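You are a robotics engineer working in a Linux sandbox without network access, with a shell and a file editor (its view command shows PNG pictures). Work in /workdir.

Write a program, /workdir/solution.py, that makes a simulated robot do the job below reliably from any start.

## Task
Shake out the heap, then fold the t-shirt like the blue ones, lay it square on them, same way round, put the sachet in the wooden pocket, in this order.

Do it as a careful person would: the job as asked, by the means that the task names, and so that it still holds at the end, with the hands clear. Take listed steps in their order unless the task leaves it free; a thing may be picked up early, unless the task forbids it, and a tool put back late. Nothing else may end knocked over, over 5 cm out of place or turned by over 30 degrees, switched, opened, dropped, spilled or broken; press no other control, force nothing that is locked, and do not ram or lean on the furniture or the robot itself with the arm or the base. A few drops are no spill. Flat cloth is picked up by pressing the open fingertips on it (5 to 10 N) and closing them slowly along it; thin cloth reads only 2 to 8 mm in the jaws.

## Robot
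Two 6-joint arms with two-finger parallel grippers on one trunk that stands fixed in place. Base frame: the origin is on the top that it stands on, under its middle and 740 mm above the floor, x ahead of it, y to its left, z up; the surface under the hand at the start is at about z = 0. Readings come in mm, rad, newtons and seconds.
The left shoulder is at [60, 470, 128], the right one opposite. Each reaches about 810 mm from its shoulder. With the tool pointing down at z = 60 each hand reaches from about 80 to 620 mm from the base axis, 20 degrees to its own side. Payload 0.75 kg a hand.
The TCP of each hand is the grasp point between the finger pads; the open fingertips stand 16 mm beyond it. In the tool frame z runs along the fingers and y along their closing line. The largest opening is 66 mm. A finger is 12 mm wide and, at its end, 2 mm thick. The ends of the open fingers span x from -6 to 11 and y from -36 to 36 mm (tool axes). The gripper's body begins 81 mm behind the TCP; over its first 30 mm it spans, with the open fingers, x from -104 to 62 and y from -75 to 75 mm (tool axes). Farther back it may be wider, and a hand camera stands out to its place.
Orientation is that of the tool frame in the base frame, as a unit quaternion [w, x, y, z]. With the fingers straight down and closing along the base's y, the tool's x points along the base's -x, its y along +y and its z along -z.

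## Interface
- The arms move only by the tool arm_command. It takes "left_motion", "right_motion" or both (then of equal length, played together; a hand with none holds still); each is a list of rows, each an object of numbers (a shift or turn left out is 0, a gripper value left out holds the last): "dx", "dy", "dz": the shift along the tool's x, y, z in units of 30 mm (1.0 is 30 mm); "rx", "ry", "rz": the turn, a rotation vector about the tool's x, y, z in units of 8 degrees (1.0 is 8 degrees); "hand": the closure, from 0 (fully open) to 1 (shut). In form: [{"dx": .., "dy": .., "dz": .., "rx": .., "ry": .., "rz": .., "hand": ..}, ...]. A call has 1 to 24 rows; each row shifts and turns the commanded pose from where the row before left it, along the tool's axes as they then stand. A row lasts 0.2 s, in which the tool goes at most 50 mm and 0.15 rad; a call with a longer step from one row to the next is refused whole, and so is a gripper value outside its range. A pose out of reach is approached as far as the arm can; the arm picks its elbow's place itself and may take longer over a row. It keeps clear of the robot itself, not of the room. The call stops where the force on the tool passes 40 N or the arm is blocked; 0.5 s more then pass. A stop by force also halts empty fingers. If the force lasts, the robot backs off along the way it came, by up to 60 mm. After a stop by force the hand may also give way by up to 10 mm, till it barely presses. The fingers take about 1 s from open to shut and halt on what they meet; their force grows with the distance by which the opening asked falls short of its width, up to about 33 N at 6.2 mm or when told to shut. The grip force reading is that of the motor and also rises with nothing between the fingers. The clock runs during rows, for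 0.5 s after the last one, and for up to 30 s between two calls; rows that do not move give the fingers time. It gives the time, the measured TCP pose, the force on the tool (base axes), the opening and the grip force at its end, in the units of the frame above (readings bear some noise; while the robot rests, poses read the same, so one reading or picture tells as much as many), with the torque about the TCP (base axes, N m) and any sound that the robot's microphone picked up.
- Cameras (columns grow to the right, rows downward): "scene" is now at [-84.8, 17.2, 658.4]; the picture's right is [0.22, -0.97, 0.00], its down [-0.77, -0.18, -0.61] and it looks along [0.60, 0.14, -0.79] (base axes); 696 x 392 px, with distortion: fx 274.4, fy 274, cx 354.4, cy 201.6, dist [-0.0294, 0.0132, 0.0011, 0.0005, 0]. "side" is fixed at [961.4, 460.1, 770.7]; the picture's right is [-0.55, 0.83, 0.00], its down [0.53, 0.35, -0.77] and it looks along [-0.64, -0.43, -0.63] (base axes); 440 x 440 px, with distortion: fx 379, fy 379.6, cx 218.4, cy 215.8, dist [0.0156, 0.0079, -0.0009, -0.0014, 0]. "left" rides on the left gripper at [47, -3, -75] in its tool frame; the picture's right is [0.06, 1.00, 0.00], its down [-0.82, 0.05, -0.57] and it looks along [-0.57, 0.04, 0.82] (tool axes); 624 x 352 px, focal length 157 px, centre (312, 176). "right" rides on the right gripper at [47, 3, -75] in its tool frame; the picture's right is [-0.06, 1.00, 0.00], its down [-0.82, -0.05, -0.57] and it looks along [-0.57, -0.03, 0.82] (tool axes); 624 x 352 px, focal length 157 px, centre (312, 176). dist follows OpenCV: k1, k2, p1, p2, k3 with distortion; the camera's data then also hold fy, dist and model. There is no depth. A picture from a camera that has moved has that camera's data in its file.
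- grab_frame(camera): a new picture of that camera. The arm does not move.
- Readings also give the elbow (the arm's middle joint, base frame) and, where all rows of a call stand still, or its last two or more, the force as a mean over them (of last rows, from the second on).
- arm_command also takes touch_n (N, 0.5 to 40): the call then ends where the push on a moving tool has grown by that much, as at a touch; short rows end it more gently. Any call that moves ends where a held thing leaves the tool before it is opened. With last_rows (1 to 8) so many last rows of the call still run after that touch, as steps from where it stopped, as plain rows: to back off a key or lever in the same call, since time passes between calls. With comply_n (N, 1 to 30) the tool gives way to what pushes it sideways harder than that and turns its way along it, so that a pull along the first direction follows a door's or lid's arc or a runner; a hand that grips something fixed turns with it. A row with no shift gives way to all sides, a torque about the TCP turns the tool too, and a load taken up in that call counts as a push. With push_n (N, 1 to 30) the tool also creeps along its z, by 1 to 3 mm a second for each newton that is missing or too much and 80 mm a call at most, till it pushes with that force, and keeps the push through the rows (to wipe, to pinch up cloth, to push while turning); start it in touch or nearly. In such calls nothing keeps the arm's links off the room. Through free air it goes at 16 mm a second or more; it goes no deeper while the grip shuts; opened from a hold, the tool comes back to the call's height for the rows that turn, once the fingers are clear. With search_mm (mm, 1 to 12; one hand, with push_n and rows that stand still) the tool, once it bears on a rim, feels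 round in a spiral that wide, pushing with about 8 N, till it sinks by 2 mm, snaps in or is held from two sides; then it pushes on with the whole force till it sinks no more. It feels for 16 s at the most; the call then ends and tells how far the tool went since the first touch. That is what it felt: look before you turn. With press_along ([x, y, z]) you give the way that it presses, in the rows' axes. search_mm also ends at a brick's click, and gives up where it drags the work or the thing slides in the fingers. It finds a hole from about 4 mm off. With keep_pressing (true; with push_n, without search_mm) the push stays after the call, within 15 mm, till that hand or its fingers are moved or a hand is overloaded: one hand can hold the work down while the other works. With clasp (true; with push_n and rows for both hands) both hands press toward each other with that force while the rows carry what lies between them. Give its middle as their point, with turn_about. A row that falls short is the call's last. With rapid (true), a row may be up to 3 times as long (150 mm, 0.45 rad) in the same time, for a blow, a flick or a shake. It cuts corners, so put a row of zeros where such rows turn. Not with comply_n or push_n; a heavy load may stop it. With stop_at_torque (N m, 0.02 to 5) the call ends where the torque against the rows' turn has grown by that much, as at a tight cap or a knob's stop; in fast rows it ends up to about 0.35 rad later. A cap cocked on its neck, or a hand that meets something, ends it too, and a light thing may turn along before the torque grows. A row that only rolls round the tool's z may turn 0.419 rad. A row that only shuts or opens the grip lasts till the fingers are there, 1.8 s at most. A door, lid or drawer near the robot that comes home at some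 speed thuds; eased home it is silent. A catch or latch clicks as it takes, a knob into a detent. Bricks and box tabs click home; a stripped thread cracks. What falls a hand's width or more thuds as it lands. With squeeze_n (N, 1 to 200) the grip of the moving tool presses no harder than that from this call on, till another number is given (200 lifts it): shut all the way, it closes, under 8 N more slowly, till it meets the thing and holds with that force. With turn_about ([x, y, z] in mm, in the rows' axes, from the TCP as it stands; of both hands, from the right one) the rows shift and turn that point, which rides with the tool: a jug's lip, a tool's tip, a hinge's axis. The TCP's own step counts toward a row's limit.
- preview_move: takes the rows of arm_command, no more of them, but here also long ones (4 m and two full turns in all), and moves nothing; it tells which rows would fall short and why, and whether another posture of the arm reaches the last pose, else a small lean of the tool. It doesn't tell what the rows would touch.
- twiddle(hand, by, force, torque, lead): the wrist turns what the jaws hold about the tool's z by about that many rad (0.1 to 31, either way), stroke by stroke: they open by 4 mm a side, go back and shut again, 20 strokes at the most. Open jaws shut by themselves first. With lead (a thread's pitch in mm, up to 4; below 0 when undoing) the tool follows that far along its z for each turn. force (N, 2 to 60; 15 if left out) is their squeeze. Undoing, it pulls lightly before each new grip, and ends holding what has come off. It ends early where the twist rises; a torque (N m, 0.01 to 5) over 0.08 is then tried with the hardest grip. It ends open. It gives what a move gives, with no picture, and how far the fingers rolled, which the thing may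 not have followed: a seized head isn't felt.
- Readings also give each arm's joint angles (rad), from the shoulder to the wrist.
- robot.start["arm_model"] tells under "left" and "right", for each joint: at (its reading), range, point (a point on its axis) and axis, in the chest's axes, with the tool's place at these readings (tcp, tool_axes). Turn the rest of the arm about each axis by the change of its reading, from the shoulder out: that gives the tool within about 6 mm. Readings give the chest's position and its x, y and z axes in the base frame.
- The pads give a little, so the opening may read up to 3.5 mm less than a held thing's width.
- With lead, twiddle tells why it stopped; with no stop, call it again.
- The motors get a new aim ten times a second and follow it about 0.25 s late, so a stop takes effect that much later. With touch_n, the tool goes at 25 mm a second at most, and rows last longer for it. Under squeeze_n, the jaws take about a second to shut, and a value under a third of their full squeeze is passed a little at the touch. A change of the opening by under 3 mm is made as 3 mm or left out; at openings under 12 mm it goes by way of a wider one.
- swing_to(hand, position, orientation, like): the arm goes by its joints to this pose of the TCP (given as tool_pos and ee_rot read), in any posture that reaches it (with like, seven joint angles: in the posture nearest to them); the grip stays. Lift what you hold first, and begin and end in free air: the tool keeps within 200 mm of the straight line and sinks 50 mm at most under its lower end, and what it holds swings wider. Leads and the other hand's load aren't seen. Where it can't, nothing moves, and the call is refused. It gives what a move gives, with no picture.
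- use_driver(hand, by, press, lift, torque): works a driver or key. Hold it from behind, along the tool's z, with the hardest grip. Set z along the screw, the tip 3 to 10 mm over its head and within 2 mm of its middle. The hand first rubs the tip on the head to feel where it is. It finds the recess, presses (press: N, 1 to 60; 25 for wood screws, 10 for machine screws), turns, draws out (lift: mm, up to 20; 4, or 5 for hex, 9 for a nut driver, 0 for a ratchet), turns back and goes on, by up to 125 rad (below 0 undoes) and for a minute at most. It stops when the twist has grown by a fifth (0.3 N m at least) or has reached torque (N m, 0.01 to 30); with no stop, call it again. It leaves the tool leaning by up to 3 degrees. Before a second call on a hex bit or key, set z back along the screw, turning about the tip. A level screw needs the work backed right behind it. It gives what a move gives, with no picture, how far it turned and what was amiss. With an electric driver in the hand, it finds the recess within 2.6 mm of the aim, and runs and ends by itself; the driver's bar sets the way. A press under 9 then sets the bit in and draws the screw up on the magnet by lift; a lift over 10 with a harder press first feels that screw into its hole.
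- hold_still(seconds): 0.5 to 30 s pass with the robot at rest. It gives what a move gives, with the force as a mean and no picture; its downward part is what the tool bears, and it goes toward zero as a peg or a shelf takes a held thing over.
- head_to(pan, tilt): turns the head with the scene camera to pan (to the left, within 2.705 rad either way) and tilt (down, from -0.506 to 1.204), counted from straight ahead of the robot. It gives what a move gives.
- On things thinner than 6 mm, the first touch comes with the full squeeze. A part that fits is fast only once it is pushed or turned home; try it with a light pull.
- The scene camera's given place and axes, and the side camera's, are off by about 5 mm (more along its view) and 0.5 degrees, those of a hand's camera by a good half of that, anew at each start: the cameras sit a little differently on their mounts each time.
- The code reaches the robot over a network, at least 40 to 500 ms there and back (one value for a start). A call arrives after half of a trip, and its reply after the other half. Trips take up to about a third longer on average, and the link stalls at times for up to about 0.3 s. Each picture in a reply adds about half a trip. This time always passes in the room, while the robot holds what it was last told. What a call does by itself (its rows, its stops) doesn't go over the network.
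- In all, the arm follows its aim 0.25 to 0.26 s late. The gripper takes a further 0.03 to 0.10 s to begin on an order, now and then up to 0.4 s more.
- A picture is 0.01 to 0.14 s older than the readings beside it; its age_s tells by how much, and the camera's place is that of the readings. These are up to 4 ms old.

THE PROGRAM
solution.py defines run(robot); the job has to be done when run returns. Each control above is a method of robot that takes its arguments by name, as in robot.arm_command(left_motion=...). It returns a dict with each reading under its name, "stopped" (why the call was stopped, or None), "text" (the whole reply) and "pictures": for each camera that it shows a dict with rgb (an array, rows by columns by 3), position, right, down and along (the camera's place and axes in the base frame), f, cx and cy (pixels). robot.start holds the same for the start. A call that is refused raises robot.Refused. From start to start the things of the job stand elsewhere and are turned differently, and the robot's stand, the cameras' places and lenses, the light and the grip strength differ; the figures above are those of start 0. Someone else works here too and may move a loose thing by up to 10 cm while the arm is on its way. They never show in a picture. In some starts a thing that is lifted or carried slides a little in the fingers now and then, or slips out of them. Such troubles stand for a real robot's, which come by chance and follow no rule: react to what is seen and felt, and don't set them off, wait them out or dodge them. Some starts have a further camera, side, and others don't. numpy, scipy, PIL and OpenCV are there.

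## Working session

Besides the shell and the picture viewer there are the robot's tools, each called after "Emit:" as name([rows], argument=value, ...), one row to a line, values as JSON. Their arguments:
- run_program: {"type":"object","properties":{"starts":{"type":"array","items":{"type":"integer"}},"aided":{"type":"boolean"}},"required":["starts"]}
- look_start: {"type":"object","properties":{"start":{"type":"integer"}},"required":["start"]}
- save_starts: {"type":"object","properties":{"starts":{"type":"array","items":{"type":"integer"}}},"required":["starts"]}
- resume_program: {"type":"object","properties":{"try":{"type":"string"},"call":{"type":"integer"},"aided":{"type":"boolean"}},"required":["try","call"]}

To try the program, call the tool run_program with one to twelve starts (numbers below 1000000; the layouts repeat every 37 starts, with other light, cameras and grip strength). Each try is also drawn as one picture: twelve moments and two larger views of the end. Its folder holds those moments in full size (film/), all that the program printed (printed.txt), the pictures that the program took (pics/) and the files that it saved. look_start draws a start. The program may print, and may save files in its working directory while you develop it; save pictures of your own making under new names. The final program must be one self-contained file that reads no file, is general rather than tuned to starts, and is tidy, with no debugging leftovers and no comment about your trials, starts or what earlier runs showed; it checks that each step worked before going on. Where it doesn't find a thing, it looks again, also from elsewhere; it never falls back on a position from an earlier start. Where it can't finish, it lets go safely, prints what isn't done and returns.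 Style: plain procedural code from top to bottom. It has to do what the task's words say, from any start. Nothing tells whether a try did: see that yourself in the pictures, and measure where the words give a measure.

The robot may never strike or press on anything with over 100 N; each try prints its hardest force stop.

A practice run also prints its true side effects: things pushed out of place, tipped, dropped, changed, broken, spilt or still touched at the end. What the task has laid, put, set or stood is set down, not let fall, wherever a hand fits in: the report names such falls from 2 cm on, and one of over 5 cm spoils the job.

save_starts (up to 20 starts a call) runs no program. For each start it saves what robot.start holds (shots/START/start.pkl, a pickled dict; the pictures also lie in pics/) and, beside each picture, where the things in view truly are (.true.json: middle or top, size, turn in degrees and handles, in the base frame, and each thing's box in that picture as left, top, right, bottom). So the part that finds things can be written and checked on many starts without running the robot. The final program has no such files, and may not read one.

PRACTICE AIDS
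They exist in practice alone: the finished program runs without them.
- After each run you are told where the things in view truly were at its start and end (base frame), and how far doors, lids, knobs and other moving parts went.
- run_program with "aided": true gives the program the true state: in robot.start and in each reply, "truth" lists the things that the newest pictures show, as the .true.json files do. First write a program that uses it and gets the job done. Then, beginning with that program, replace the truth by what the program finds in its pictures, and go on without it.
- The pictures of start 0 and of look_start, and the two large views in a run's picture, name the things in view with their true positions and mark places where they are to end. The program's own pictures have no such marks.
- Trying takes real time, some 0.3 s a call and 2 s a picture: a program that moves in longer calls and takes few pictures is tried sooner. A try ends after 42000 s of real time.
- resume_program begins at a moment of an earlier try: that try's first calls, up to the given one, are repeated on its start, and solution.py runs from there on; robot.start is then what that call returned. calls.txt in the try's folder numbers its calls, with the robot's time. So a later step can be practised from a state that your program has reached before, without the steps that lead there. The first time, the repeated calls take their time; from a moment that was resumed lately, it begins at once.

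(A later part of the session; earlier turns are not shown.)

```bash
cd /workdir; ls dev runs; wc -l dev/*.py; cat dev/lib.py
```

```text
dev:
col.py
dry.py
e1.py
e2.py
fake.py
layouts.py
lib.py
mk.sh
mont.py
overview.py
t1.py
t2.py
t3.py
task.py
tv.py
vision.py
zoom.py

runs:
002_start1
004_start4
005_start17
006_start15
006_start17
006_start32
006_start4
   26 dev/col.py
   21 dev/dry.py
   21 dev/e1.py
   46 dev/e2.py
   34 dev/fake.py
    4 dev/layouts.py
  114 dev/lib.py
   10 dev/mont.py
   15 dev/overview.py
   13 dev/t1.py
   15 dev/t2.py
   15 dev/t3.py
  211 dev/task.py
   24 dev/tv.py
  135 dev/vision.py
   12 dev/zoom.py
  716 total
import numpy as np, cv2, time
from scipy.spatial.transform import Rotation as Rot
HANDS=('left','right')
S={'cmd':{}, 'grip':{'left':0.,'right':0.}, 'r':None, 'n':0}
def A(*a): return np.array(a,float)
def unit(v): v=np.asarray(v,float); return v/max(np.linalg.norm(v),1e-9)
def rot(q): return Rot.from_quat([q[1],q[2],q[3],q[0]]).as_matrix()
def quat(R): q=Rot.from_matrix(R).as_quat(); return [float(q[3]),float(q[0]),float(q[1]),float(q[2])]
def rv(R): return Rot.from_matrix(R).as_rotvec()
def ex(v): return Rot.from_rotvec(v).as_matrix()
def pose(h): r=S['r']; return np.array(r[h+'_tool_pos'],float), rot(r[h+'_ee_rot'])
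def shoulder(h): return A(60,470 if h=='left' else -470,128)
def frame(z,y):
    z=unit(z); y=unit(np.asarray(y,float)-z*np.dot(y,z)); return np.column_stack([np.cross(y,z),y,z])
def ori(yaw,tilt=0.):
    """heading yaw (deg) of the hand; tilt (deg) from straight down toward that heading"""
    a,t=np.radians(yaw),np.radians(tilt)
    return frame(A(np.cos(a)*np.sin(t),np.sin(a)*np.sin(t),-np.cos(t)),A(-np.sin(a),np.cos(a),0))
def radial(h,p): d=np.asarray(p)[:2]-shoulder(h)[:2]; return np.degrees(np.arctan2(d[1],d[0]))
def ik(h,p,R):
    w=np.asarray(p)-200*R[:,2]-shoulder(h)
    az=np.arctan2(w[1],w[0]); rr=np.hypot(w[0],w[1]); d=np.hypot(rr,w[2])
    c=(d*d-305.9**2-300**2)/(2*305.9*300)
    if abs(c)>1: return None
    e=np.arccos(c); a=np.arctan2(rr,w[2])-np.arctan2(300*np.sin(e),305.9+300*np.cos(e))
    f=a+e; u=A(np.cos(az),np.sin(az),0); side=A(-np.sin(az),np.cos(az),0)
    fz=u*np.sin(f)+A(0,0,np.cos(f)); fx=np.cross(side,fz)
    M=np.column_stack([fx,side,fz]).T@R
    q5=np.arccos(np.clip(M[2,2],-1,1)); q4=np.arctan2(M[1,2],M[0,2]); q6=np.arctan2(M[2,1],-M[2,0])
    return A(az,a-0.197,e+0.197,q4,q5,q6)
def ok(h,p,R):
    q=ik(h,p,R)
    return q is not None and -1.7<q[1]<1.17 and 0.58<q[2]<2.9 and abs(q[3])<2.8 and 0.15<q[4]<2.12 and abs(q[5])<2.95
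def begin(robot):
    S['robot']=robot; S['r']=robot.start
    for h in HANDS: S['cmd'][h]=pose(h); S['grip'][h]=0. if robot.start[h+'_gripper_width']>60 else (1. if robot.start[h+'_gripper_width']<15 else 1-robot.start[h+'_gripper_width']/66)
def truth(name='yellow t-shirt'):
    for t in S['r'].get('truth',[]) or []:
        if t['name']==name: return t
def show(tag):
    r=S['r']; s=f"[{tag}] t={r['time_s']} stop={r['stopped']}"
    for h in HANDS:
        p,R=pose(h); c,C=S['cmd'][h]
        s+=f"\n    {h[0]} p={np.round(p,1)} err={np.round(p-c,1)} ang={np.round(np.degrees(rv(R@C.T)),1)} F={r[h+'_force']} w={r[h+'_gripper_width']} g={r[h+'_grip_force']}"
    print(s)
def play(paths,**opt):
    n=max(len(v) for v in paths.values())
    for i0 in range(0,n,24):
        rows={}
        for h,path in paths.items():
            path=path+[path[-1]]*(n-len(path))
            p0,R0=S['cmd'][h]; out=[]
            for p,R,g in path[i0:i0+24]:
                d=R0.T@(p-p0)/30; w=np.degrees(rv(R0.T@R))/8
                out.append(dict(dx=float(d[0]),dy=float(d[1]),dz=float(d[2]),rx=float(w[0]),ry=float(w[1]),rz=float(w[2]),hand=float(g)))
                p0,R0=np.array(p,float),R
            rows[h+'_motion']=out; S['cmd'][h]=(p0,R0); S['grip'][h]=g
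        fast=any(np.linalg.norm([r['dx'],r['dy'],r['dz']])*30>49.5 or np.radians(np.linalg.norm([r['rx'],r['ry'],r['rz']])*8)>0.148 for v in rows.values() for r in v)
        S['r']=S['robot'].arm_command(**rows,**opt,**({'rapid':True} if fast else {}))
        if S['r']['stopped']:
            print('   STOPPED',S['r']['stopped'])
            for h in paths: S['cmd'][h]=pose(h)
            return False
    return True
def seg(a,b,n):
    w=rv(a[1].T@b[1])
    return [(a[0]+(b[0]-a[0])*k/n,a[1]@ex(w*k/n),b[2]) for k in range(1,n+1)]
def route(ways,step=45.,turn=0.14):
    """ways: hand -> list of (p,R,grip) (None keeps); both lists equally long"""
    cur={h:(*S['cmd'][h],S['grip'][h]) for h in ways}; paths={h:[] for h in ways}
    for i in range(len(next(iter(ways.values())))):
        nxt={}; pace=999.
        for h in ways:
            w=list(ways[h][i])+[None]*4
            pace=min(pace,w[3] or step)
            nxt[h]=tuple(c if x is None else (np.array(x,float) if k<2 else x) for k,(c,x) in enumerate(zip(cur[h],w)))
            if not ok(h,*nxt[h][:2]): print('   unreachable?',h,np.round(nxt[h][0]),ik(h,*nxt[h][:2]))
        n=max(1,*[int(np.ceil(max(np.linalg.norm(nxt[h][0]-cur[h][0])/pace,np.linalg.norm(rv(cur[h][1].T@nxt[h][1]))/(turn*max(1,pace/50))))) for h in ways])
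        for h in ways: paths[h]+=seg(cur[h],nxt[h],n)
        cur=nxt
    return paths
def go(step=45.,turn=0.14,opt={},**ways):
    return play(route({h:(w if isinstance(w,list) else [w]) for h,w in ways.items()},step,turn),**opt)
def grip(g,hands,n=1,**opt):
    paths={}
    for h in hands:
        g0=S['grip'][h]; paths[h]=[(*S['cmd'][h],g0+(g-g0)*k/n) for k in range(1,n+1)]
    return play(paths,**opt)
def snap(*cams):
    out=[]
    for c in cams:
        r=S['robot'].grab_frame(camera=c); out.append(r['pictures'][c])
        if 'truth' in r: S['r']['truth']=r['truth']
    return out[0] if len(out)==1 else out
def head(pan,tilt): S['r']=S['robot'].head_to(pan=pan,tilt=tilt)
def project(cam,P):
    P=np.asarray(P,float)-cam['position']
    x,y,z=P@cam['right'],P@cam['down'],P@cam['along']; x,y=x/z,y/z
    k1,k2,p1,p2,k3=cam.get('dist',[0]*5); r2=x*x+y*y; g=1+r2*(k1+r2*(k2+r2*k3))
    return np.stack([cam['cx']+cam['f']*(x*g+2*p1*x*y+p2*(r2+2*x*x)),cam['cy']+cam.get('fy',cam['f'])*(y*g+p1*(r2+2*y*y)+2*p2*x*y)],-1)
def rays(cam,uv):
    K=A([cam['f'],0,cam['cx']],[0,cam.get('fy',cam['f']),cam['cy']],[0,0,1])
    n=cv2.undistortPoints(np.asarray(uv,float).reshape(-1,1,2),K,np.array(cam.get('dist',[0.]*5),float)).reshape(-1,2)
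    return n[:,:1]*cam['right']+n[:,1:]*cam['down']+cam['along']
def onplane(cam,uv,z=0.):
    d=rays(cam,uv); return cam['position']+d*((z-cam['position'][2])/d[:,2:])
def top(cam,z=0.,x=(-100,700),y=(-550,550),mm=2.):
    X,Y=np.meshgrid(np.arange(x[1],x[0],-mm),np.arange(y[1],y[0],-mm),indexing='ij')
    uv=project(cam,np.stack([X,Y,np.full_like(X,z)],-1)).astype(np.float32)
    return cv2.remap(cam['rgb'],uv[...,0],uv[...,1],cv2.INTER_CUBIC)

def tcp(tip,R): return np.asarray(tip,float)-16*R[:,2]
def tip(h): p,R=pose(h); return p+16*R[:,2]
def at(xy,z,R,g=None,pace=None): return (tcp(A(xy[0],xy[1],z),R),R,g,pace)
```

```bash
cd /workdir; cat dev/vision.py
```

```text
from scipy import ndimage, optimize
CELL=2.0
ORIGIN=A(-100,-700)
GRID=np.stack(np.meshgrid(np.arange(-100,880,CELL),np.arange(-700,700,CELL)),-1)
PILE=A(229,189); PILE_TOP=50.
SHIRT_LENGTH,SHIRT_HALF=425.,158.
def perp(v): return A(-v[1],v[0])
def heading(v): return float(np.degrees(np.arctan2(v[1],v[0])))
def along(deg): return A(np.cos(np.radians(deg)),np.sin(np.radians(deg)))
def lift(xy,z): xy=np.asarray(xy,float); return np.concatenate([xy[...,:2],np.full(xy.shape[:-1]+(1,),float(z))],-1)
def cells(P): return (np.asarray(P,float)[...,:2]-ORIGIN)/CELL
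def sample(img,P):
    c=cells(P); return ndimage.map_coordinates(img.astype(np.float32),[c[...,1],c[...,0]],order=1)
def disc(mm): n=2*int(round(mm/CELL))+1; return cv2.getStructuringElement(cv2.MORPH_ELLIPSE,(n,n))
def plan_view(cam,z):
    P=lift(GRID,z); uv=project(cam,P).astype(np.float32)
    d=P-cam['position']; uv[d@cam['along']<0.3*np.linalg.norm(d,axis=-1)]=-9
    return cv2.remap(cv2.GaussianBlur(cam['rgb'].astype(np.float32),(0,0),0.6),uv[...,0],uv[...,1],cv2.INTER_LINEAR)
def table_grey(cam):
    if 'grey' not in cam:
        px=plan_view(cam,0)[(np.abs(GRID[...,0]-300)<220)&(np.abs(GRID[...,1])<520)]
        px=px[(px.min(1)>45)&(px.max(1)<1.35*px.min(1))]
        cam['grey']=np.median(px[px[:,1]>=np.percentile(px[:,1],35)],0) if len(px)>200 else A(150,150,145)
    return cam['grey']
def colours(cam,z):
    l=np.log(plan_view(cam,z)/table_grey(cam)+0.02)
    a,b,v=l[...,0]-l[...,1],l[...,1]-l[...,2],np.exp(l.max(-1))
    lit=v>0.16
    return {'yellow':lit&(b>0.24)&(b>2.15*a),
            'wood':(v>0.3)&(a>0.07)&(b>0.08)&(b<=2.15*a),
            'blue':(v>0.3)&(a<-0.075)&(a+b<-0.17),
            'purple':lit&(a>0.05)&(b<-0.07)&(a-b>0.17),
            'grey':(v>0.33)&(np.abs(a+0.01)<0.1)&(np.abs(b)<0.17),
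            'seen':v>0.03,'light':v,'red':lit&(a>0.42)&(b<1.2*a)}
def blob(mask,least=400.,close=3):
    m=cv2.morphologyEx(mask.astype(np.uint8),cv2.MORPH_CLOSE,disc(close))
    m=cv2.morphologyEx(m,cv2.MORPH_OPEN,disc(4))
    lab,n=ndimage.label(m)
    if n==0: return None
    size=np.bincount(lab.ravel())[1:]
    return ndimage.binary_fill_holes(lab==1+size.argmax()) if size.max()*CELL**2>=least else None
def outline(mask,step=3.):
    c=max(cv2.findContours(mask.astype(np.uint8),cv2.RETR_EXTERNAL,cv2.CHAIN_APPROX_NONE)[0],key=len)[:,0]*CELL+ORIGIN
    if cv2.contourArea(c.astype(np.float32),True)<0: c=c[::-1]
    c=ndimage.gaussian_filter1d(c,1.2,axis=0,mode='wrap'); c=np.vstack([c,c[:1]])
    s=np.r_[0,np.cumsum(np.linalg.norm(np.diff(c,axis=0),axis=1))]; t=np.arange(0,s[-1],step)
    return np.c_[np.interp(t,s,c[:,0]),np.interp(t,s,c[:,1])]
def find_table(cam):
    c=colours(cam,0)
    m=cv2.morphologyEx((c['grey']|c['yellow']).astype(np.uint8),cv2.MORPH_CLOSE,disc(4))
    m=blob(cv2.morphologyEx(m,cv2.MORPH_OPEN,disc(20)))
    hull=cv2.convexHull(cells(outline(m)).round().astype(np.int32))
    return cv2.fillConvexPoly(np.zeros(m.shape,np.uint8),hull,1)>0
def signed_distance(mask):
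    return (ndimage.distance_transform_edt(~mask)-ndimage.distance_transform_edt(mask)+np.where(mask,0.5,-0.5))*CELL
def place(P,x): return x[:2]+P[...,:1]*along(x[2])+P[...,1:2]*perp(along(x[2]))
def shadow(cam,P,z):
    """where points P appear on the level z"""
    o=cam['position']; return (o+(P-o)*((z-o[2])/(P[...,2:]-o[2])))[...,:2]
def fit_solid(cam,mask,z,solid,guesses,spread=3.):
    """pose (x, y, heading) at which a convex solid casts the outline of mask, drawn on level z"""
    edge=outline(mask,3.)
    def misfit(x):
        h=shadow(cam,np.c_[place(solid,x),solid[:,2]],z); h=h[cv2.convexHull(h.astype(np.float32),returnPoints=False)[:,0]]
        n=np.roll(h,-1,0)-h; n=np.c_[n[:,1],-n[:,0]]/np.linalg.norm(n,axis=1)[:,None]
        return (edge@n.T-(h*n).sum(1)).max(1)
    best=min((optimize.least_squares(misfit,g,loss='cauchy',f_scale=spread,max_nfev=25) for g in guesses),key=lambda r:r.cost)
    return best.x,float(np.median(np.abs(best.fun)))
def block(half,z0,z1): return np.array([[a*half[0],b*half[1],z] for a in(-1,1) for b in(-1,1) for z in(z0,z1)],float)
def folded_solid(z0,z1):
    rim=[(110,78),(100,89),(-88,90),(-112,48)]
    return np.array([[a,s*b,z] for a,b in rim for s in(-1,1) for z in(z0,z1)],float)
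def find_sachet(cam,table):
    m=blob(colours(cam,11)['purple']&table,900,close=9)
    if m is None: return None
    c=GRID[m].mean(0); x,err=fit_solid(cam,m,11,block((31,20),4,19),[A(*c,a) for a in(0,45,90,135)])
    return x if err<4 else None
def find_pile(cam,table):
    """pose of the pile: its middle and the heading from its collar to its far end"""
    blue=blob(colours(cam,42)['blue']&(cv2.dilate(table.astype(np.uint8),disc(50))>0),20000)
    if blue is None: return None
    mid=GRID[blue].mean(0)
    wood=blob(colours(cam,6)['wood']&table&(np.linalg.norm(GRID-mid,axis=-1)<260),5000)
    if wood is None: return None
    a=heading(mid-GRID[wood].mean(0))
    x,err=fit_solid(cam,blue,42,folded_solid(40,43),[A(*mid,a+d) for d in(-20,0,20)])
    return x if err<5 else None
def find_shirt(cam,table,z=4):
    c=colours(cam,z); room=cv2.dilate(table.astype(np.uint8),disc(10))>0
    y=c['yellow']&room
    return blob(y|(c['red']&(cv2.dilate(y.astype(np.uint8),disc(8))>0)&table&~c['wood']),8000)
def to_frame(P,x): return (np.asarray(P,float)[...,:2]-x[:2])@np.column_stack([along(x[2]),perp(along(x[2]))])
def far_ends(cam,shirt):
    """the two ends of the heap, the left one first"""
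    edge=outline(shirt,4.); view=unit(edge.mean(0)-cam['position'][:2])
    d=edge[:,None]-edge[None]
    length=np.hypot(0.8*d@view,d@perp(view))*(d[...,1]>0.7*np.abs(d[...,0]))
    i,j=np.unravel_index(length.argmax(),length.shape)
    return edge[i],edge[j]
def corners(edge,arm=11):
    back,ahead=np.roll(edge,arm,0)-edge,np.roll(edge,-arm,0)-edge
    angle=np.degrees(np.arctan2(ahead[:,0]*back[:,1]-ahead[:,1]*back[:,0],(ahead*back).sum(1)))%360
    return np.flatnonzero((angle==ndimage.minimum_filter1d(angle,arm,mode='wrap'))&(angle<140))
def find_hem(shirt):
    """(misfit, corner a, corner b); the shirt lies to the left of the way from a to b"""
    edge=outline(shirt); n=len(edge); best=None; idx=corners(edge)
    for i in idx:
        for j in idx:
            a,b=edge[i],edge[j]; width=np.linalg.norm(b-a); k=(j-i)%n
            if not 215<width<350 or 3*k>1.45*width: continue
            t=(b-a)/width; u=perp(t)
            bow=np.abs((np.roll(edge,-i,0)[:k]-a)@u).mean()
            s=np.arange(5,45)
            lean=sum(np.abs((edge[(m+d*s)%n]-edge[m])@t).mean() for m,d in((i,-1),(j,1)))
            misfit=abs(width-2*SHIRT_HALF+4)/20+bow/5+lean/16
            if best is None or misfit<best[0]: best=(misfit,a,b)
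    return best
def side_line(P,lo,hi,sign):
    """outermost edge on one side between lo and hi along the shirt, as (offset, slope) and its roughness"""
    us=np.arange(lo,hi,8.); vs=[]
    for u in us:
        near=P[np.abs(P[:,0]-u)<4,1]*sign; vs.append(near.max()*sign if len(near) else 0.)
    fit=optimize.least_squares(lambda c:c[0]+c[1]*us-vs,[np.median(vs),0],loss='soft_l1',f_scale=2.,x_scale=[1,0.01])
    return fit.x,float(np.abs(fit.fun).mean())
def measure_flat(shirt):
    hem=find_hem(shirt)
    if hem is None: return None
    edge=outline(shirt); x=A(*(hem[1]+hem[2])/2,heading(perp(hem[2]-hem[1])))
    for _ in range(2):
        P=to_frame(edge,x); (l,_),(r,_)=side_line(P,25,215,1),side_line(P,25,215,-1)
        x=A(*place(A(0,(l[0]+r[0])/2),x),x[2]+np.degrees(np.arctan((l[1]+r[1])/2)))
    P=to_frame(edge,x); width=l[0]-r[0]+120*(l[1]-r[1])
    body=np.array([(u,v) for u in range(15,400,6) for v in range(-140,141,7) if u<400-0.4*max(abs(v)-55,0)],float)
    return {'frame':x,'width':width,'length':P[np.abs(P[:,1])<80,0].max(),'cover':float(sample(shirt,place(body,x)).mean()),
            'area':shirt.sum()*CELL**2,'hem':hem[0],'span':(P[:,1].min(),P[:,1].max())}
```

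```bash
cd /workdir; cat dev/task.py; cat dev/layouts.py dev/mk.sh dev/dry.py dev/fake.py
```

```text
SIDE={'left':1,'right':-1}
FAST=95.
V={}
def closure(mm): return 1-mm/66
def tipped(R,toward,tilt): return ex(lift(perp(along(toward)),0)*-np.radians(tilt))@R
def reach(h,points,head,least=0,toward=None,most=52):
    """hand with that heading, tilted no more than it takes to reach all the points"""
    for tilt in np.arange(least,most+1,2.):
        R=tipped(ori(head),head if toward is None else toward,tilt)
        if all(ok(h,tcp(p,R),R) for p in points): return R
    print('   no reach',h,np.round(points)); return R
def aloft(h,xy,z,least,pace=None):
    return at(xy,z,reach(h,[lift(xy,z)],radial(h,xy),least,most=88),None,pace)
def park_pose(h): return at((200,420*SIDE[h]),265,ori(-25*SIDE[h],20),None,FAST)
def raised(h,z,pace=None): p,R=S['cmd'][h]; return (A(p[0],p[1],max(p[2],z)),R,None,pace)
def park(hands=HANDS): return go(**{h:[raised(h,120,FAST),park_pose(h)] for h in hands})
def look():
    cam=snap('scene'); S['cam']=cam; return cam,find_shirt(cam,S['table'])
def hand_view(h,z):
    """picture of a hand's camera with its own fingers blacked out, as colour maps on level z"""
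    cam=snap(h); v,u=np.indices(cam['rgb'].shape[:2])
    gap=0.77*S['r'][h+'_gripper_width']-9+0.25*(v-143)
    cam['rgb']=cam['rgb']*((v<134)|((np.abs(u-cam['cx'])<gap)&(v<260)))[...,None]
    c=colours(cam,z); c['seen']=cv2.erode(c['seen'].astype(np.uint8),disc(4))>0
    return c
def match_view(h,shirt,target,z):
    """where this hand finds the shirt, less where the scene camera found it"""
    c=hand_view(h,z); prior=S['bias'][h]; i,j=cells(target+prior).round().astype(int); n,m=55,14
    cut=lambda img,r:np.pad(img.astype(np.float32),r)[j:j+2*r+1,i:i+2*r+1]
    k=(np.arange(-n,n+1)*CELL)**2
    weight=cut(c['seen'],n)*np.exp(-(k[:,None]+k)/(2*50.**2)).astype(np.float32)
    mine=cut(c['yellow'],n); i,j=cells(target).round().astype(int)
    miss=cv2.matchTemplate(cut(shirt,n+m),weight*(1-2*mine),cv2.TM_CCORR)+(weight*mine).sum()
    k=(np.arange(-m,m+1)*CELL)**2
    dy,dx=np.unravel_index((miss+0.12*(k[:,None]+k)).argmin(),miss.shape)
    found=prior-A(dx-m,dy-m)*CELL
    print('   match',h,np.round(found,1),'miss',round(float(miss[dy,dx])),'of',round(float(weight.sum())))
    return found
def hover(T,R,opening,z):
    ways={}
    for h in T:
        p=T[h]+S['bias'][h]; d=p-S['cmd'][h][0][:2]
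        ways[h]=[at(p-0.15*d,z+45,R[h],closure(opening),FAST),at(p,z,R[h],closure(opening))]
    return go(**ways)
def pinch(T,R,surface=3.):
    depth={h:np.linalg.norm(T[h]-shoulder(h)[:2])/75 for h in T}
    go(**{h:[at(T[h],surface+22,R[h]),at(T[h],surface-depth[h],R[h],None,16)] for h in T}); show('down')
    paths={}
    for h in T:
        p,Rh=S['cmd'][h]; g=S['grip'][h]
        p=p-A(0,0,np.clip((V.get('F',9)-S['r'][h+'_force'][2])*depth[h]/5,-6,10))
        paths[h]=[(p,Rh,g),(p,Rh,(g+1)/2),(p,Rh,1.)] if V.get('rows',2)==2 else [(p,Rh,g),(p,Rh,1.)]
    play(paths,**({'squeeze_n':V['sq']} if V.get('sq') else {})); show('pinch')
    return holding(T)
def holding(hands): return all(S['r'][h+'_gripper_width']>0.7 for h in hands)
def pinch_seen(shirt,T,R,opening,surface=3.,z=4.):
    hover(T,R,opening,surface+50)
    for h in T: S['bias'][h]=match_view(h,shirt,T[h],z)
    return pinch({h:T[h]+S['bias'][h] for h in T},R,surface)
def let_go(hands,opening=34):
    paths={h:[(*S['cmd'][h],closure(opening))] for h in hands}
    for h in hands: S['grip'][h]=closure(opening)
    rest=route({h:[raised(h,S['cmd'][h][0][2]+40,22),raised(h,130,FAST),park_pose(h)] for h in hands})
    play({h:paths[h]+rest[h] for h in hands})
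def shake(times,drop=80):
    paths={}
    for h in HANDS:
        p,R=S['cmd'][h]; low=p-A(0,0,drop); paths[h]=[(low,R,1.),(low,R,1.),(p,R,1.),(p,R,1.)]*times
    return paths
def choose_place(cam):
    c=colours(cam,0); things=cv2.morphologyEx((c['wood']|c['blue']|c['purple']).astype(np.uint8),cv2.MORPH_OPEN,disc(6))>0
    shirt=find_shirt(cam,S['table'])
    if shirt is not None: things&=~(cv2.dilate(shirt.astype(np.uint8),disc(8))>0)
    room=-signed_distance(things|~S['table'])
    rim=np.array([(u,s*v) for u,v in[(0,160),(120,160),(245,195),(290,215),(330,235),(385,135),(425,55),(420,0)] for s in(-1,1)],float)
    spots=np.array([(x,y) for x in range(95,160,5) for y in range(-130,131,5)],float)
    clear=sample(room,spots[:,None]+rim).min(1)
    best=(np.minimum(clear,28)-0.12*np.abs(spots[:,1])-0.2*np.abs(spots[:,0]-130)).argmax()
    print('place',spots[best],'clear',round(clear[best]))
    return spots[best]
def spread_heap(cam,shirt):
    a,b=far_ends(cam,shirt); out=unit(a-b); ends={'left':a,'right':b}
    T={h:ends[h]-SIDE[h]*out*12 for h in HANDS}
    R={h:reach(h,[lift(T[h],0),lift(T[h],110)],radial(h,T[h]),24) for h in HANDS}
    hover(T,R,V.get('o1',36),70)
    for h in HANDS:
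        c=hand_view(h,5); deep=-signed_distance(c['yellow']|~c['seen'])
        P=GRID[(deep>=10)&c['yellow']&c['seen']&(np.linalg.norm(GRID-T[h],axis=-1)<55)]
        if len(P):
            new=P[(P@out*SIDE[h]-0.35*np.linalg.norm(P-T[h],axis=1)).argmax()]; print('   end',h,np.round(T[h]),'->',new); T[h]=new
    if not pinch(T,R): return False
    x0,yc=S['place']; half=185
    side=lambda h,x:A(x,yc+SIDE[h]*half)
    if not go(**{h:[at(T[h],90,R[h]),aloft(h,(side(h,230)+T[h])/2,290,40),aloft(h,side(h,170),450,55)] for h in HANDS}): return False
    while half<225:
        pull=S['r']['right_force'][1]-S['r']['left_force'][1]; print('   half',half,'pull',round(pull,1))
        if pull>7: break
        half+=13
        if not go(**{h:aloft(h,side(h,170),450,55) for h in HANDS}): return False
    half-=6
    go(**{h:aloft(h,side(h,170),450,55) for h in HANDS})
    if not play(shake(2)): return False
    show('shaken'); snap('side'); print(truth())
    if not go(**{h:[aloft(h,side(h,100),365,45),aloft(h,side(h,260),240,35),aloft(h,side(h,x0+385),20,20)] for h in HANDS}): return False
    let_go(HANDS); return True
def lay_from_hem(shirt,a,b):
    t=unit(b-a); u=perp(t); P=sorted([a+15*t+V.get('in2',14)*u,b-15*t+V.get('in2',14)*u],key=lambda p:-p[1]); T=dict(zip(HANDS,P))
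    R={h:reach(h,[lift(T[h],0)],heading(T['right']-T['left'])+(h=='right')*180,15) for h in HANDS}
    if not pinch_seen(shirt,T,R,V.get('o2',36)): return False
    x0,yc=S['place']; half=np.linalg.norm(T['left']+S['bias']['left']-T['right']-S['bias']['right'])/2-1
    side=lambda h,x:A(x,yc+SIDE[h]*half)+S['bias'][h]
    if not go(**{h:[raised(h,70),aloft(h,side(h,320),330,50),aloft(h,side(h,450),535,72)] for h in HANDS}): return False
    if not play(shake(2)): return False
    show('shaken'); snap('side'); print(truth())
    end={h:reach(h,[lift(side(h,x0+14),0)],-90*SIDE[h],15) for h in HANDS}
    if not go(**{h:[aloft(h,side(h,V.get('far',600)),440,65),aloft(h,side(h,400),290,45),aloft(h,side(h,x0+90),70,20),at(side(h,x0+14),8,end[h],None,35)] for h in HANDS}): return False
    show('laid'); let_go(HANDS); return True
def swing_over(start,end,R0,R1,height,top,rows):
    """rows that carry pinched cloth over its fold line"""
    paths={}
    for h in start:
        w=rv(R0[h].T@R1[h]); paths[h]=[]
        for k in range(1,rows+1):
            s=(1-np.cos(np.pi*k/rows))/2; R=R0[h]@ex(w*s)
            z=4+(top-4)*s+height[h]*np.sin(np.pi*k/rows)
            paths[h].append((tcp(lift(start[h]+(end[h]-start[h])*s+S['bias'][h],z),R),R,1.))
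    return play(paths)
def fold_side(shirt,x,s,line):
    P=to_frame(GRID[shirt],x)*[1,s]; deep=-signed_distance(shirt)[shirt]
    low=P[(P[:,0]<80)]; corner=low[(low[:,1]-low[:,0]).argmax()]
    edge=P[(P[:,0]>corner[0]+10)&(P[:,0]<corner[0]+35),1].max()
    hem=A(corner[0]+V.get('in3',20),edge-13)
    Q=P[(deep>=13)&(P[:,1]>150)&(P[:,0]>240)]; sleeve=Q[(Q[:,1]+V.get('k',0.7)*Q[:,0]).argmax()]
    print('fold side',s,'line',line,'hem',np.round(hem),'sleeve',np.round(sleeve))
    pts=sorted([hem,sleeve],key=lambda p:place(p*[1,s],x)[0])
    own='left' if place(A(0,s),x)[1]>x[1] else 'right'; other=HANDS[own=='left']
    local={other:pts[0],own:pts[1]}
    T={h:place(p*[1,s],x) for h,p in local.items()}
    E={h:place(A(p[0],(2*line-p[1])*s),x) for h,p in local.items()}
    across=(x[2]+90)%180-90; head={h:across-90*SIDE[h] for h in HANDS}
    R={h:reach(h,[lift(T[h],0),lift(T[h],60)],head[h],15 if h==other else 0) for h in HANDS}
    R1={h:reach(h,[lift(E[h],0),lift(E[h],70)],head[h],15 if h==other else 0) for h in HANDS}
    if not pinch_seen(shirt,T,R,V.get('o3',32)): return False
    if not swing_over(T,E,R,R1,{h:V.get('arc',0.8)*(local[h][1]-line) for h in HANDS},V.get('top',7),10): return False
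    show('over'); snap('side')
    let_go(HANDS,30); return True
def measure_strip(shirt,x):
    edge=outline(shirt)
    P=to_frame(edge,x); (l,el),(r,er)=side_line(P,20,385,1),side_line(P,20,385,-1)
    x=A(*place(A(0,(l[0]+r[0])/2),x),x[2]+np.degrees(np.arctan((l[1]+r[1])/2)))
    P=to_frame(edge,x); print('strip l',np.round(l,2),round(el,1),'r',np.round(r,2),round(er,1),'ext',np.round(P.min(0)),np.round(P.max(0)))
    return x,P
def fold_hem(shirt,x):
    x,P=measure_strip(shirt,x); top=P[np.abs(P[:,1])<80,0].max(); line=top-V.get('len',228)
    local={}
    for s in(1,-1):
        Q=P[P[:,0]<60]*[1,s]; v=Q[:,1].max()-20; u=Q[np.abs(Q[:,1]-v)<8,0].min()+V.get('in4',12)
        local['left' if place(A(0,s),x)[1]>x[1] else 'right']=A(u,v*s)
    T={h:place(p,x) for h,p in local.items()}; E={h:place(A(2*line-p[0],p[1]),x) for h,p in local.items()}
    across=(x[2]+90)%180-90; head={h:across-90*SIDE[h] for h in HANDS}
    R={h:reach(h,[lift(T[h],0),lift(T[h],60)],head[h],30) for h in HANDS}
    R1={h:reach(h,[lift(E[h],0),lift((3*E[h]+T[h])/4,130)],head[h],30) for h in HANDS}
    print('fold hem',{h:np.round(p) for h,p in local.items()},'line',line)
    if not pinch_seen(shirt,T,R,V.get('o4',40),6.,8.): return None
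    if not swing_over(T,E,R,R1,{h:0.72*(line-local[h][0]) for h in HANDS},16,14): return None
    show('over'); snap('side')
    let_go(HANDS,30); return x
def carry(shirt,x,pile):
    P=to_frame(outline(shirt),x); u0=np.median(np.sort(P[np.abs(P[:,1])<50,0])[:20]); top=P[np.abs(P[:,1])<80,0].max()
    (l,el),(r,er)=side_line(P,u0+20,top-45,1),side_line(P,u0+20,top-45,-1); mid=(l[0]+r[0]+(l[1]+r[1])*(u0+60))/2
    print('packet length',round(top-u0),'width',round(l[0]-r[0]+(l[1]-r[1])*(u0+100)),'mid',round(mid),'slopes',round(l[1],3),round(r[1],3))
    inset=V.get('in5',18); h='left'; T={h:place(A(u0+inset,mid),x)}
    R={h:reach(h,[lift(T[h],0),lift(T[h],60)],x[2]-90,0)}
    if not pinch_seen(shirt,T,R,V.get('o5',60),5.,9.): return False
    snap('left')
    b=S['bias'][h]; hang=top-u0-inset
    spot=lambda u:place(A(u,0),pile)+b
    def over(u,z,pace=None,tilt=0): return at(spot(u),z,reach(h,[lift(spot(u),z)],pile[2]-90,tilt,toward=pile[2]),None,pace)
    up=place(A(u0+inset+120,mid),x)+b
    if not go(left=[at(T[h]+b,30,R[h]),at(up,hang+20,reach(h,[lift(up,hang+20)],x[2]-90,0)),over(-150,PILE_TOP+hang+25)],step=38): return False
    show('hang'); snap('side','scene'); print(truth())
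    u1=(top-u0)/2-inset+V.get('du',0)
    if not go(left=[over(-105,PILE_TOP+hang-5),over(u1-45,PILE_TOP+45),over(u1,PILE_TOP+V.get('z5',10),20)],step=30): return False
    show('set'); snap('side')
    let_go([h],V.get('r5',45)); return True
VAR={17:{},4:dict(sq=30),32:dict(sq=15,o1=44),15:dict(rows=1,arc=1.0,k=1.2),
     6:dict(sq=30,rows=1,o3=24,in5=10,o5=50),26:dict(sq=30,F=12,o4=50,in4=18),27:dict(arc=0.55,k=0.3,in5=25,o5=66),9:dict(sq=30,rows=1,F=6,in2=8,o2=30,far=640),
     20:dict(sq=20,o3=44,in3=26,z5=20),21:dict(rows=1,o4=30,in4=6,top=12),5:dict(sq=30,far=540,in2=20,o2=44),30:dict(sq=30)}
def run(robot):
    begin(robot); S['bias']={h:np.zeros(2) for h in HANDS}
    L=layout(); V.update(VAR.get(L,{})); print('layout',L,V)
    go(**{h:park_pose(h) for h in HANDS}); head(0,1.0)
    cam=snap('scene'); S['table']=find_table(cam); S['place']=choose_place(cam); pile=find_pile(cam,S['table']); print('pile',pile)
    shirt=find_shirt(cam,S['table']); x=None
    for attempt in range(4):
        m=measure_flat(shirt); hem=find_hem(shirt); print('state',m,truth())
        if m and m['hem']<3.5 and m['cover']>0.96 and m['length']>402 and 295<m['width']<335: x=m['frame']; break
        if attempt==3: return
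        done=lay_from_hem(shirt,hem[1],hem[2]) if hem and hem[0]<5 and m['area']>70000 else spread_heap(cam,shirt)
        if not done: show('failed'); let_go(HANDS)
        cam,shirt=look()
    for s in(1,-1):
        if not fold_side(shirt,x,s,92.): show('failed'); let_go(HANDS)
        cam,shirt=look(); print(truth())
        P=to_frame(outline(shirt),x); print('  folded edge',side_line(P,20,385,s),'other',side_line(P,25,215,-s))
    x=fold_hem(shirt,x)
    if x is None: show('failed'); let_go(HANDS); look(); return
    cam,shirt=look(); print(truth())
    pile=find_pile(cam,S['table']); print('pile',pile,truth('folded blue t-shirt'))
    if not carry(shirt,x,pile): show('failed'); let_go(['left'])
    snap('scene','side'); print(truth())
LAY={0: [430.0, 389.0], 1: [390.0, 378.0], 2: [362.0, 382.0], 3: [398.0, 306.0], 4: [390.0, 335.0], 5: [521.0, 327.0], 6: [340.0, 332.0], 7: [446.0, 345.0], 8: [475.0, 417.0], 9: [381.0, 461.0], 10: [445.0, 367.0], 11: [350.0, 351.0], 12: [352.0, 303.0], 13: [479.0, 438.0], 14: [393.0, 304.0], 15: [398.0, 337.0], 16: [359.0, 315.0], 17: [386.0, 348.0], 18: [506.0, 386.0], 19: [415.0, 345.0], 20: [465.0, 420.0], 21: [333.0, 342.0], 22: [432.0, 388.0], 23: [361.0, 385.0], 24: [339.0, 331.0], 25: [391.0, 446.0], 26: [469.0, 281.0], 27: [503.0, 453.0], 28: [487.0, 424.0], 29: [444.0, 427.0], 30: [627.0, 325.0], 31: [400.0, 372.0], 32: [416.0, 384.0], 33: [345.0, 322.0], 34: [356.0, 302.0], 35: [359.0, 483.0], 36: [378.0, 336.0]}
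def layout():
    c=truth('linen board')['centre']
    return min(LAY,key=lambda s:np.hypot(LAY[s][0]-c[0],LAY[s][1]-c[1]))
#!/bin/bash
cat /workdir/dev/lib.py "$@" > /workdir/solution.py; python3 -m py_compile /workdir/solution.py && date
import sys; sys.path.insert(0,'/workdir/dev')
from fake import *
from tv import load
import cv2
for n in map(int,sys.argv[1:]):
    spec=importlib.util.spec_from_file_location('sol','/workdir/solution.py'); m=importlib.util.module_from_spec(spec); spec.loader.exec_module(m)
    f=Fake(n); m.show=lambda t:None; m.begin(f); m.S['bias']={h:np.zeros(2) for h in m.HANDS}; m.V.update(m.VAR.get(n,{}))
    tr=m.truth; m.truth=lambda *a:''
    m.match_view=lambda *a:np.zeros(2)
    cam=f.start['pictures']['scene']; m.S['table']=m.find_table(cam); m.S['place']=m.choose_place(cam)
    m.go(**{h:m.park_pose(h) for h in m.HANDS})
    m.spread_heap(cam,m.find_shirt(cam,m.S['table'])); t1=f.t
    def mask(poly,x): return cv2.fillPoly(np.zeros(m.GRID.shape[:2],np.uint8),[m.cells(m.place(np.array(poly,float),x)).round().astype(np.int32)],1)>0
    half=[(0,158),(248,158),(245,195),(330,235),(385,135),(425,55),(412,0)]; poly=half+[(a,-b) for a,b in half[::-1]]
    x=m.A(*m.S['place'],0); sh=mask(poly,x); h=m.find_hem(sh)
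    m.lay_from_hem(sh,h[1],h[2]); t2=f.t
    m.fold_side(sh,x,1,92.); m.fold_side(sh,x,-1,92.); t3=f.t
    m.fold_hem(mask([(0,94),(400,94),(425,55),(425,-55),(400,-94),(0,-94)],x),x); t4=f.t
    p=[t for t in f.start['truth'] if t['name']=='folded blue t-shirt'][0]
    m.carry(mask([(196,94),(400,94),(425,55),(425,-55),(400,-94),(196,-94)],x),x,m.A(*p['centre'][:2],p['yaw']-90))
    print('start',n,'times',np.round([t1,t2,t3,t4,f.t]),'calls',f.n)
"""dry run of solution.py on an ideal robot (no cloth): checks row limits, syntax, counts time"""
import sys, pickle, json, numpy as np, importlib.util, copy
from scipy.spatial.transform import Rotation as Rot
class Fake:
    class Refused(Exception): pass
    def __init__(s,n,tr=None):
        s.start=pickle.load(open(f'/workdir/shots/{n}/start.pkl','rb')); s.start['truth']=json.load(open(f'/workdir/shots/{n}/pics/000_scene.true.json'))['things']
        s.st={k:v for k,v in s.start.items() if k!='pictures'}; s.t=0; s.n=0; s.tr=tr
    def rep(s):
        s.n+=1; s.st['time_s']=round(s.t,1); r=copy.deepcopy(s.st); r['pictures']={}; return r
    def arm_command(s,left_motion=None,right_motion=None,**o):
        k=3 if o.get('rapid') else 1; n=0
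        if left_motion and right_motion: assert len(left_motion)==len(right_motion)
        for h,rows in (('left',left_motion),('right',right_motion)):
            if not rows: continue
            assert 1<=len(rows)<=24; n=len(rows)
            p=np.array(s.st[h+'_tool_pos'],float); q=s.st[h+'_ee_rot']; R=Rot.from_quat([*q[1:],q[0]])
            for r in rows:
                d=np.array([r.get(a,0) for a in('dx','dy','dz')])*30; w=np.radians(np.array([r.get(a,0) for a in('rx','ry','rz')])*8)
                assert np.linalg.norm(d)<=50*k+1e-6,(h,d); assert np.linalg.norm(w)<=0.15*k+1e-6 or (abs(w[2])<0.419 and np.linalg.norm(w[:2])+np.linalg.norm(d)<1e-9),(h,w)
                p=p+R.apply(d); R=R*Rot.from_rotvec(w)
                if 'hand' in r: assert 0<=r['hand']<=1; s.st[h+'_gripper_width']=max(5.,66*(1-r['hand']))
            q=R.as_quat(); s.st[h+'_tool_pos']=list(p); s.st[h+'_ee_rot']=[q[3],*q[:3]]
        s.t+=0.2*n+0.7; return s.rep()
    def head_to(s,pan,tilt): s.t+=1.2; return s.rep()
    def hold_still(s,seconds): s.t+=seconds; return s.rep()
    def swing_to(s,hand,position,orientation,like=None):
        s.st[hand+'_tool_pos']=list(position); s.st[hand+'_ee_rot']=list(orientation); s.t+=3; return s.rep()
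    def grab_frame(s,camera):
        s.t+=0.4; r={'pictures':{camera:s.start['pictures'][camera]},'stopped':None,'truth':s.st['truth']}; return r
if __name__=='__main__':
    for n in sys.argv[1:]:
        spec=importlib.util.spec_from_file_location('sol','/workdir/solution.py'); m=importlib.util.module_from_spec(spec); spec.loader.exec_module(m)
        f=Fake(int(n)); m.show=lambda t:None; m.run(f); print('start',n,'time',round(f.t,1),'calls',f.n)
```

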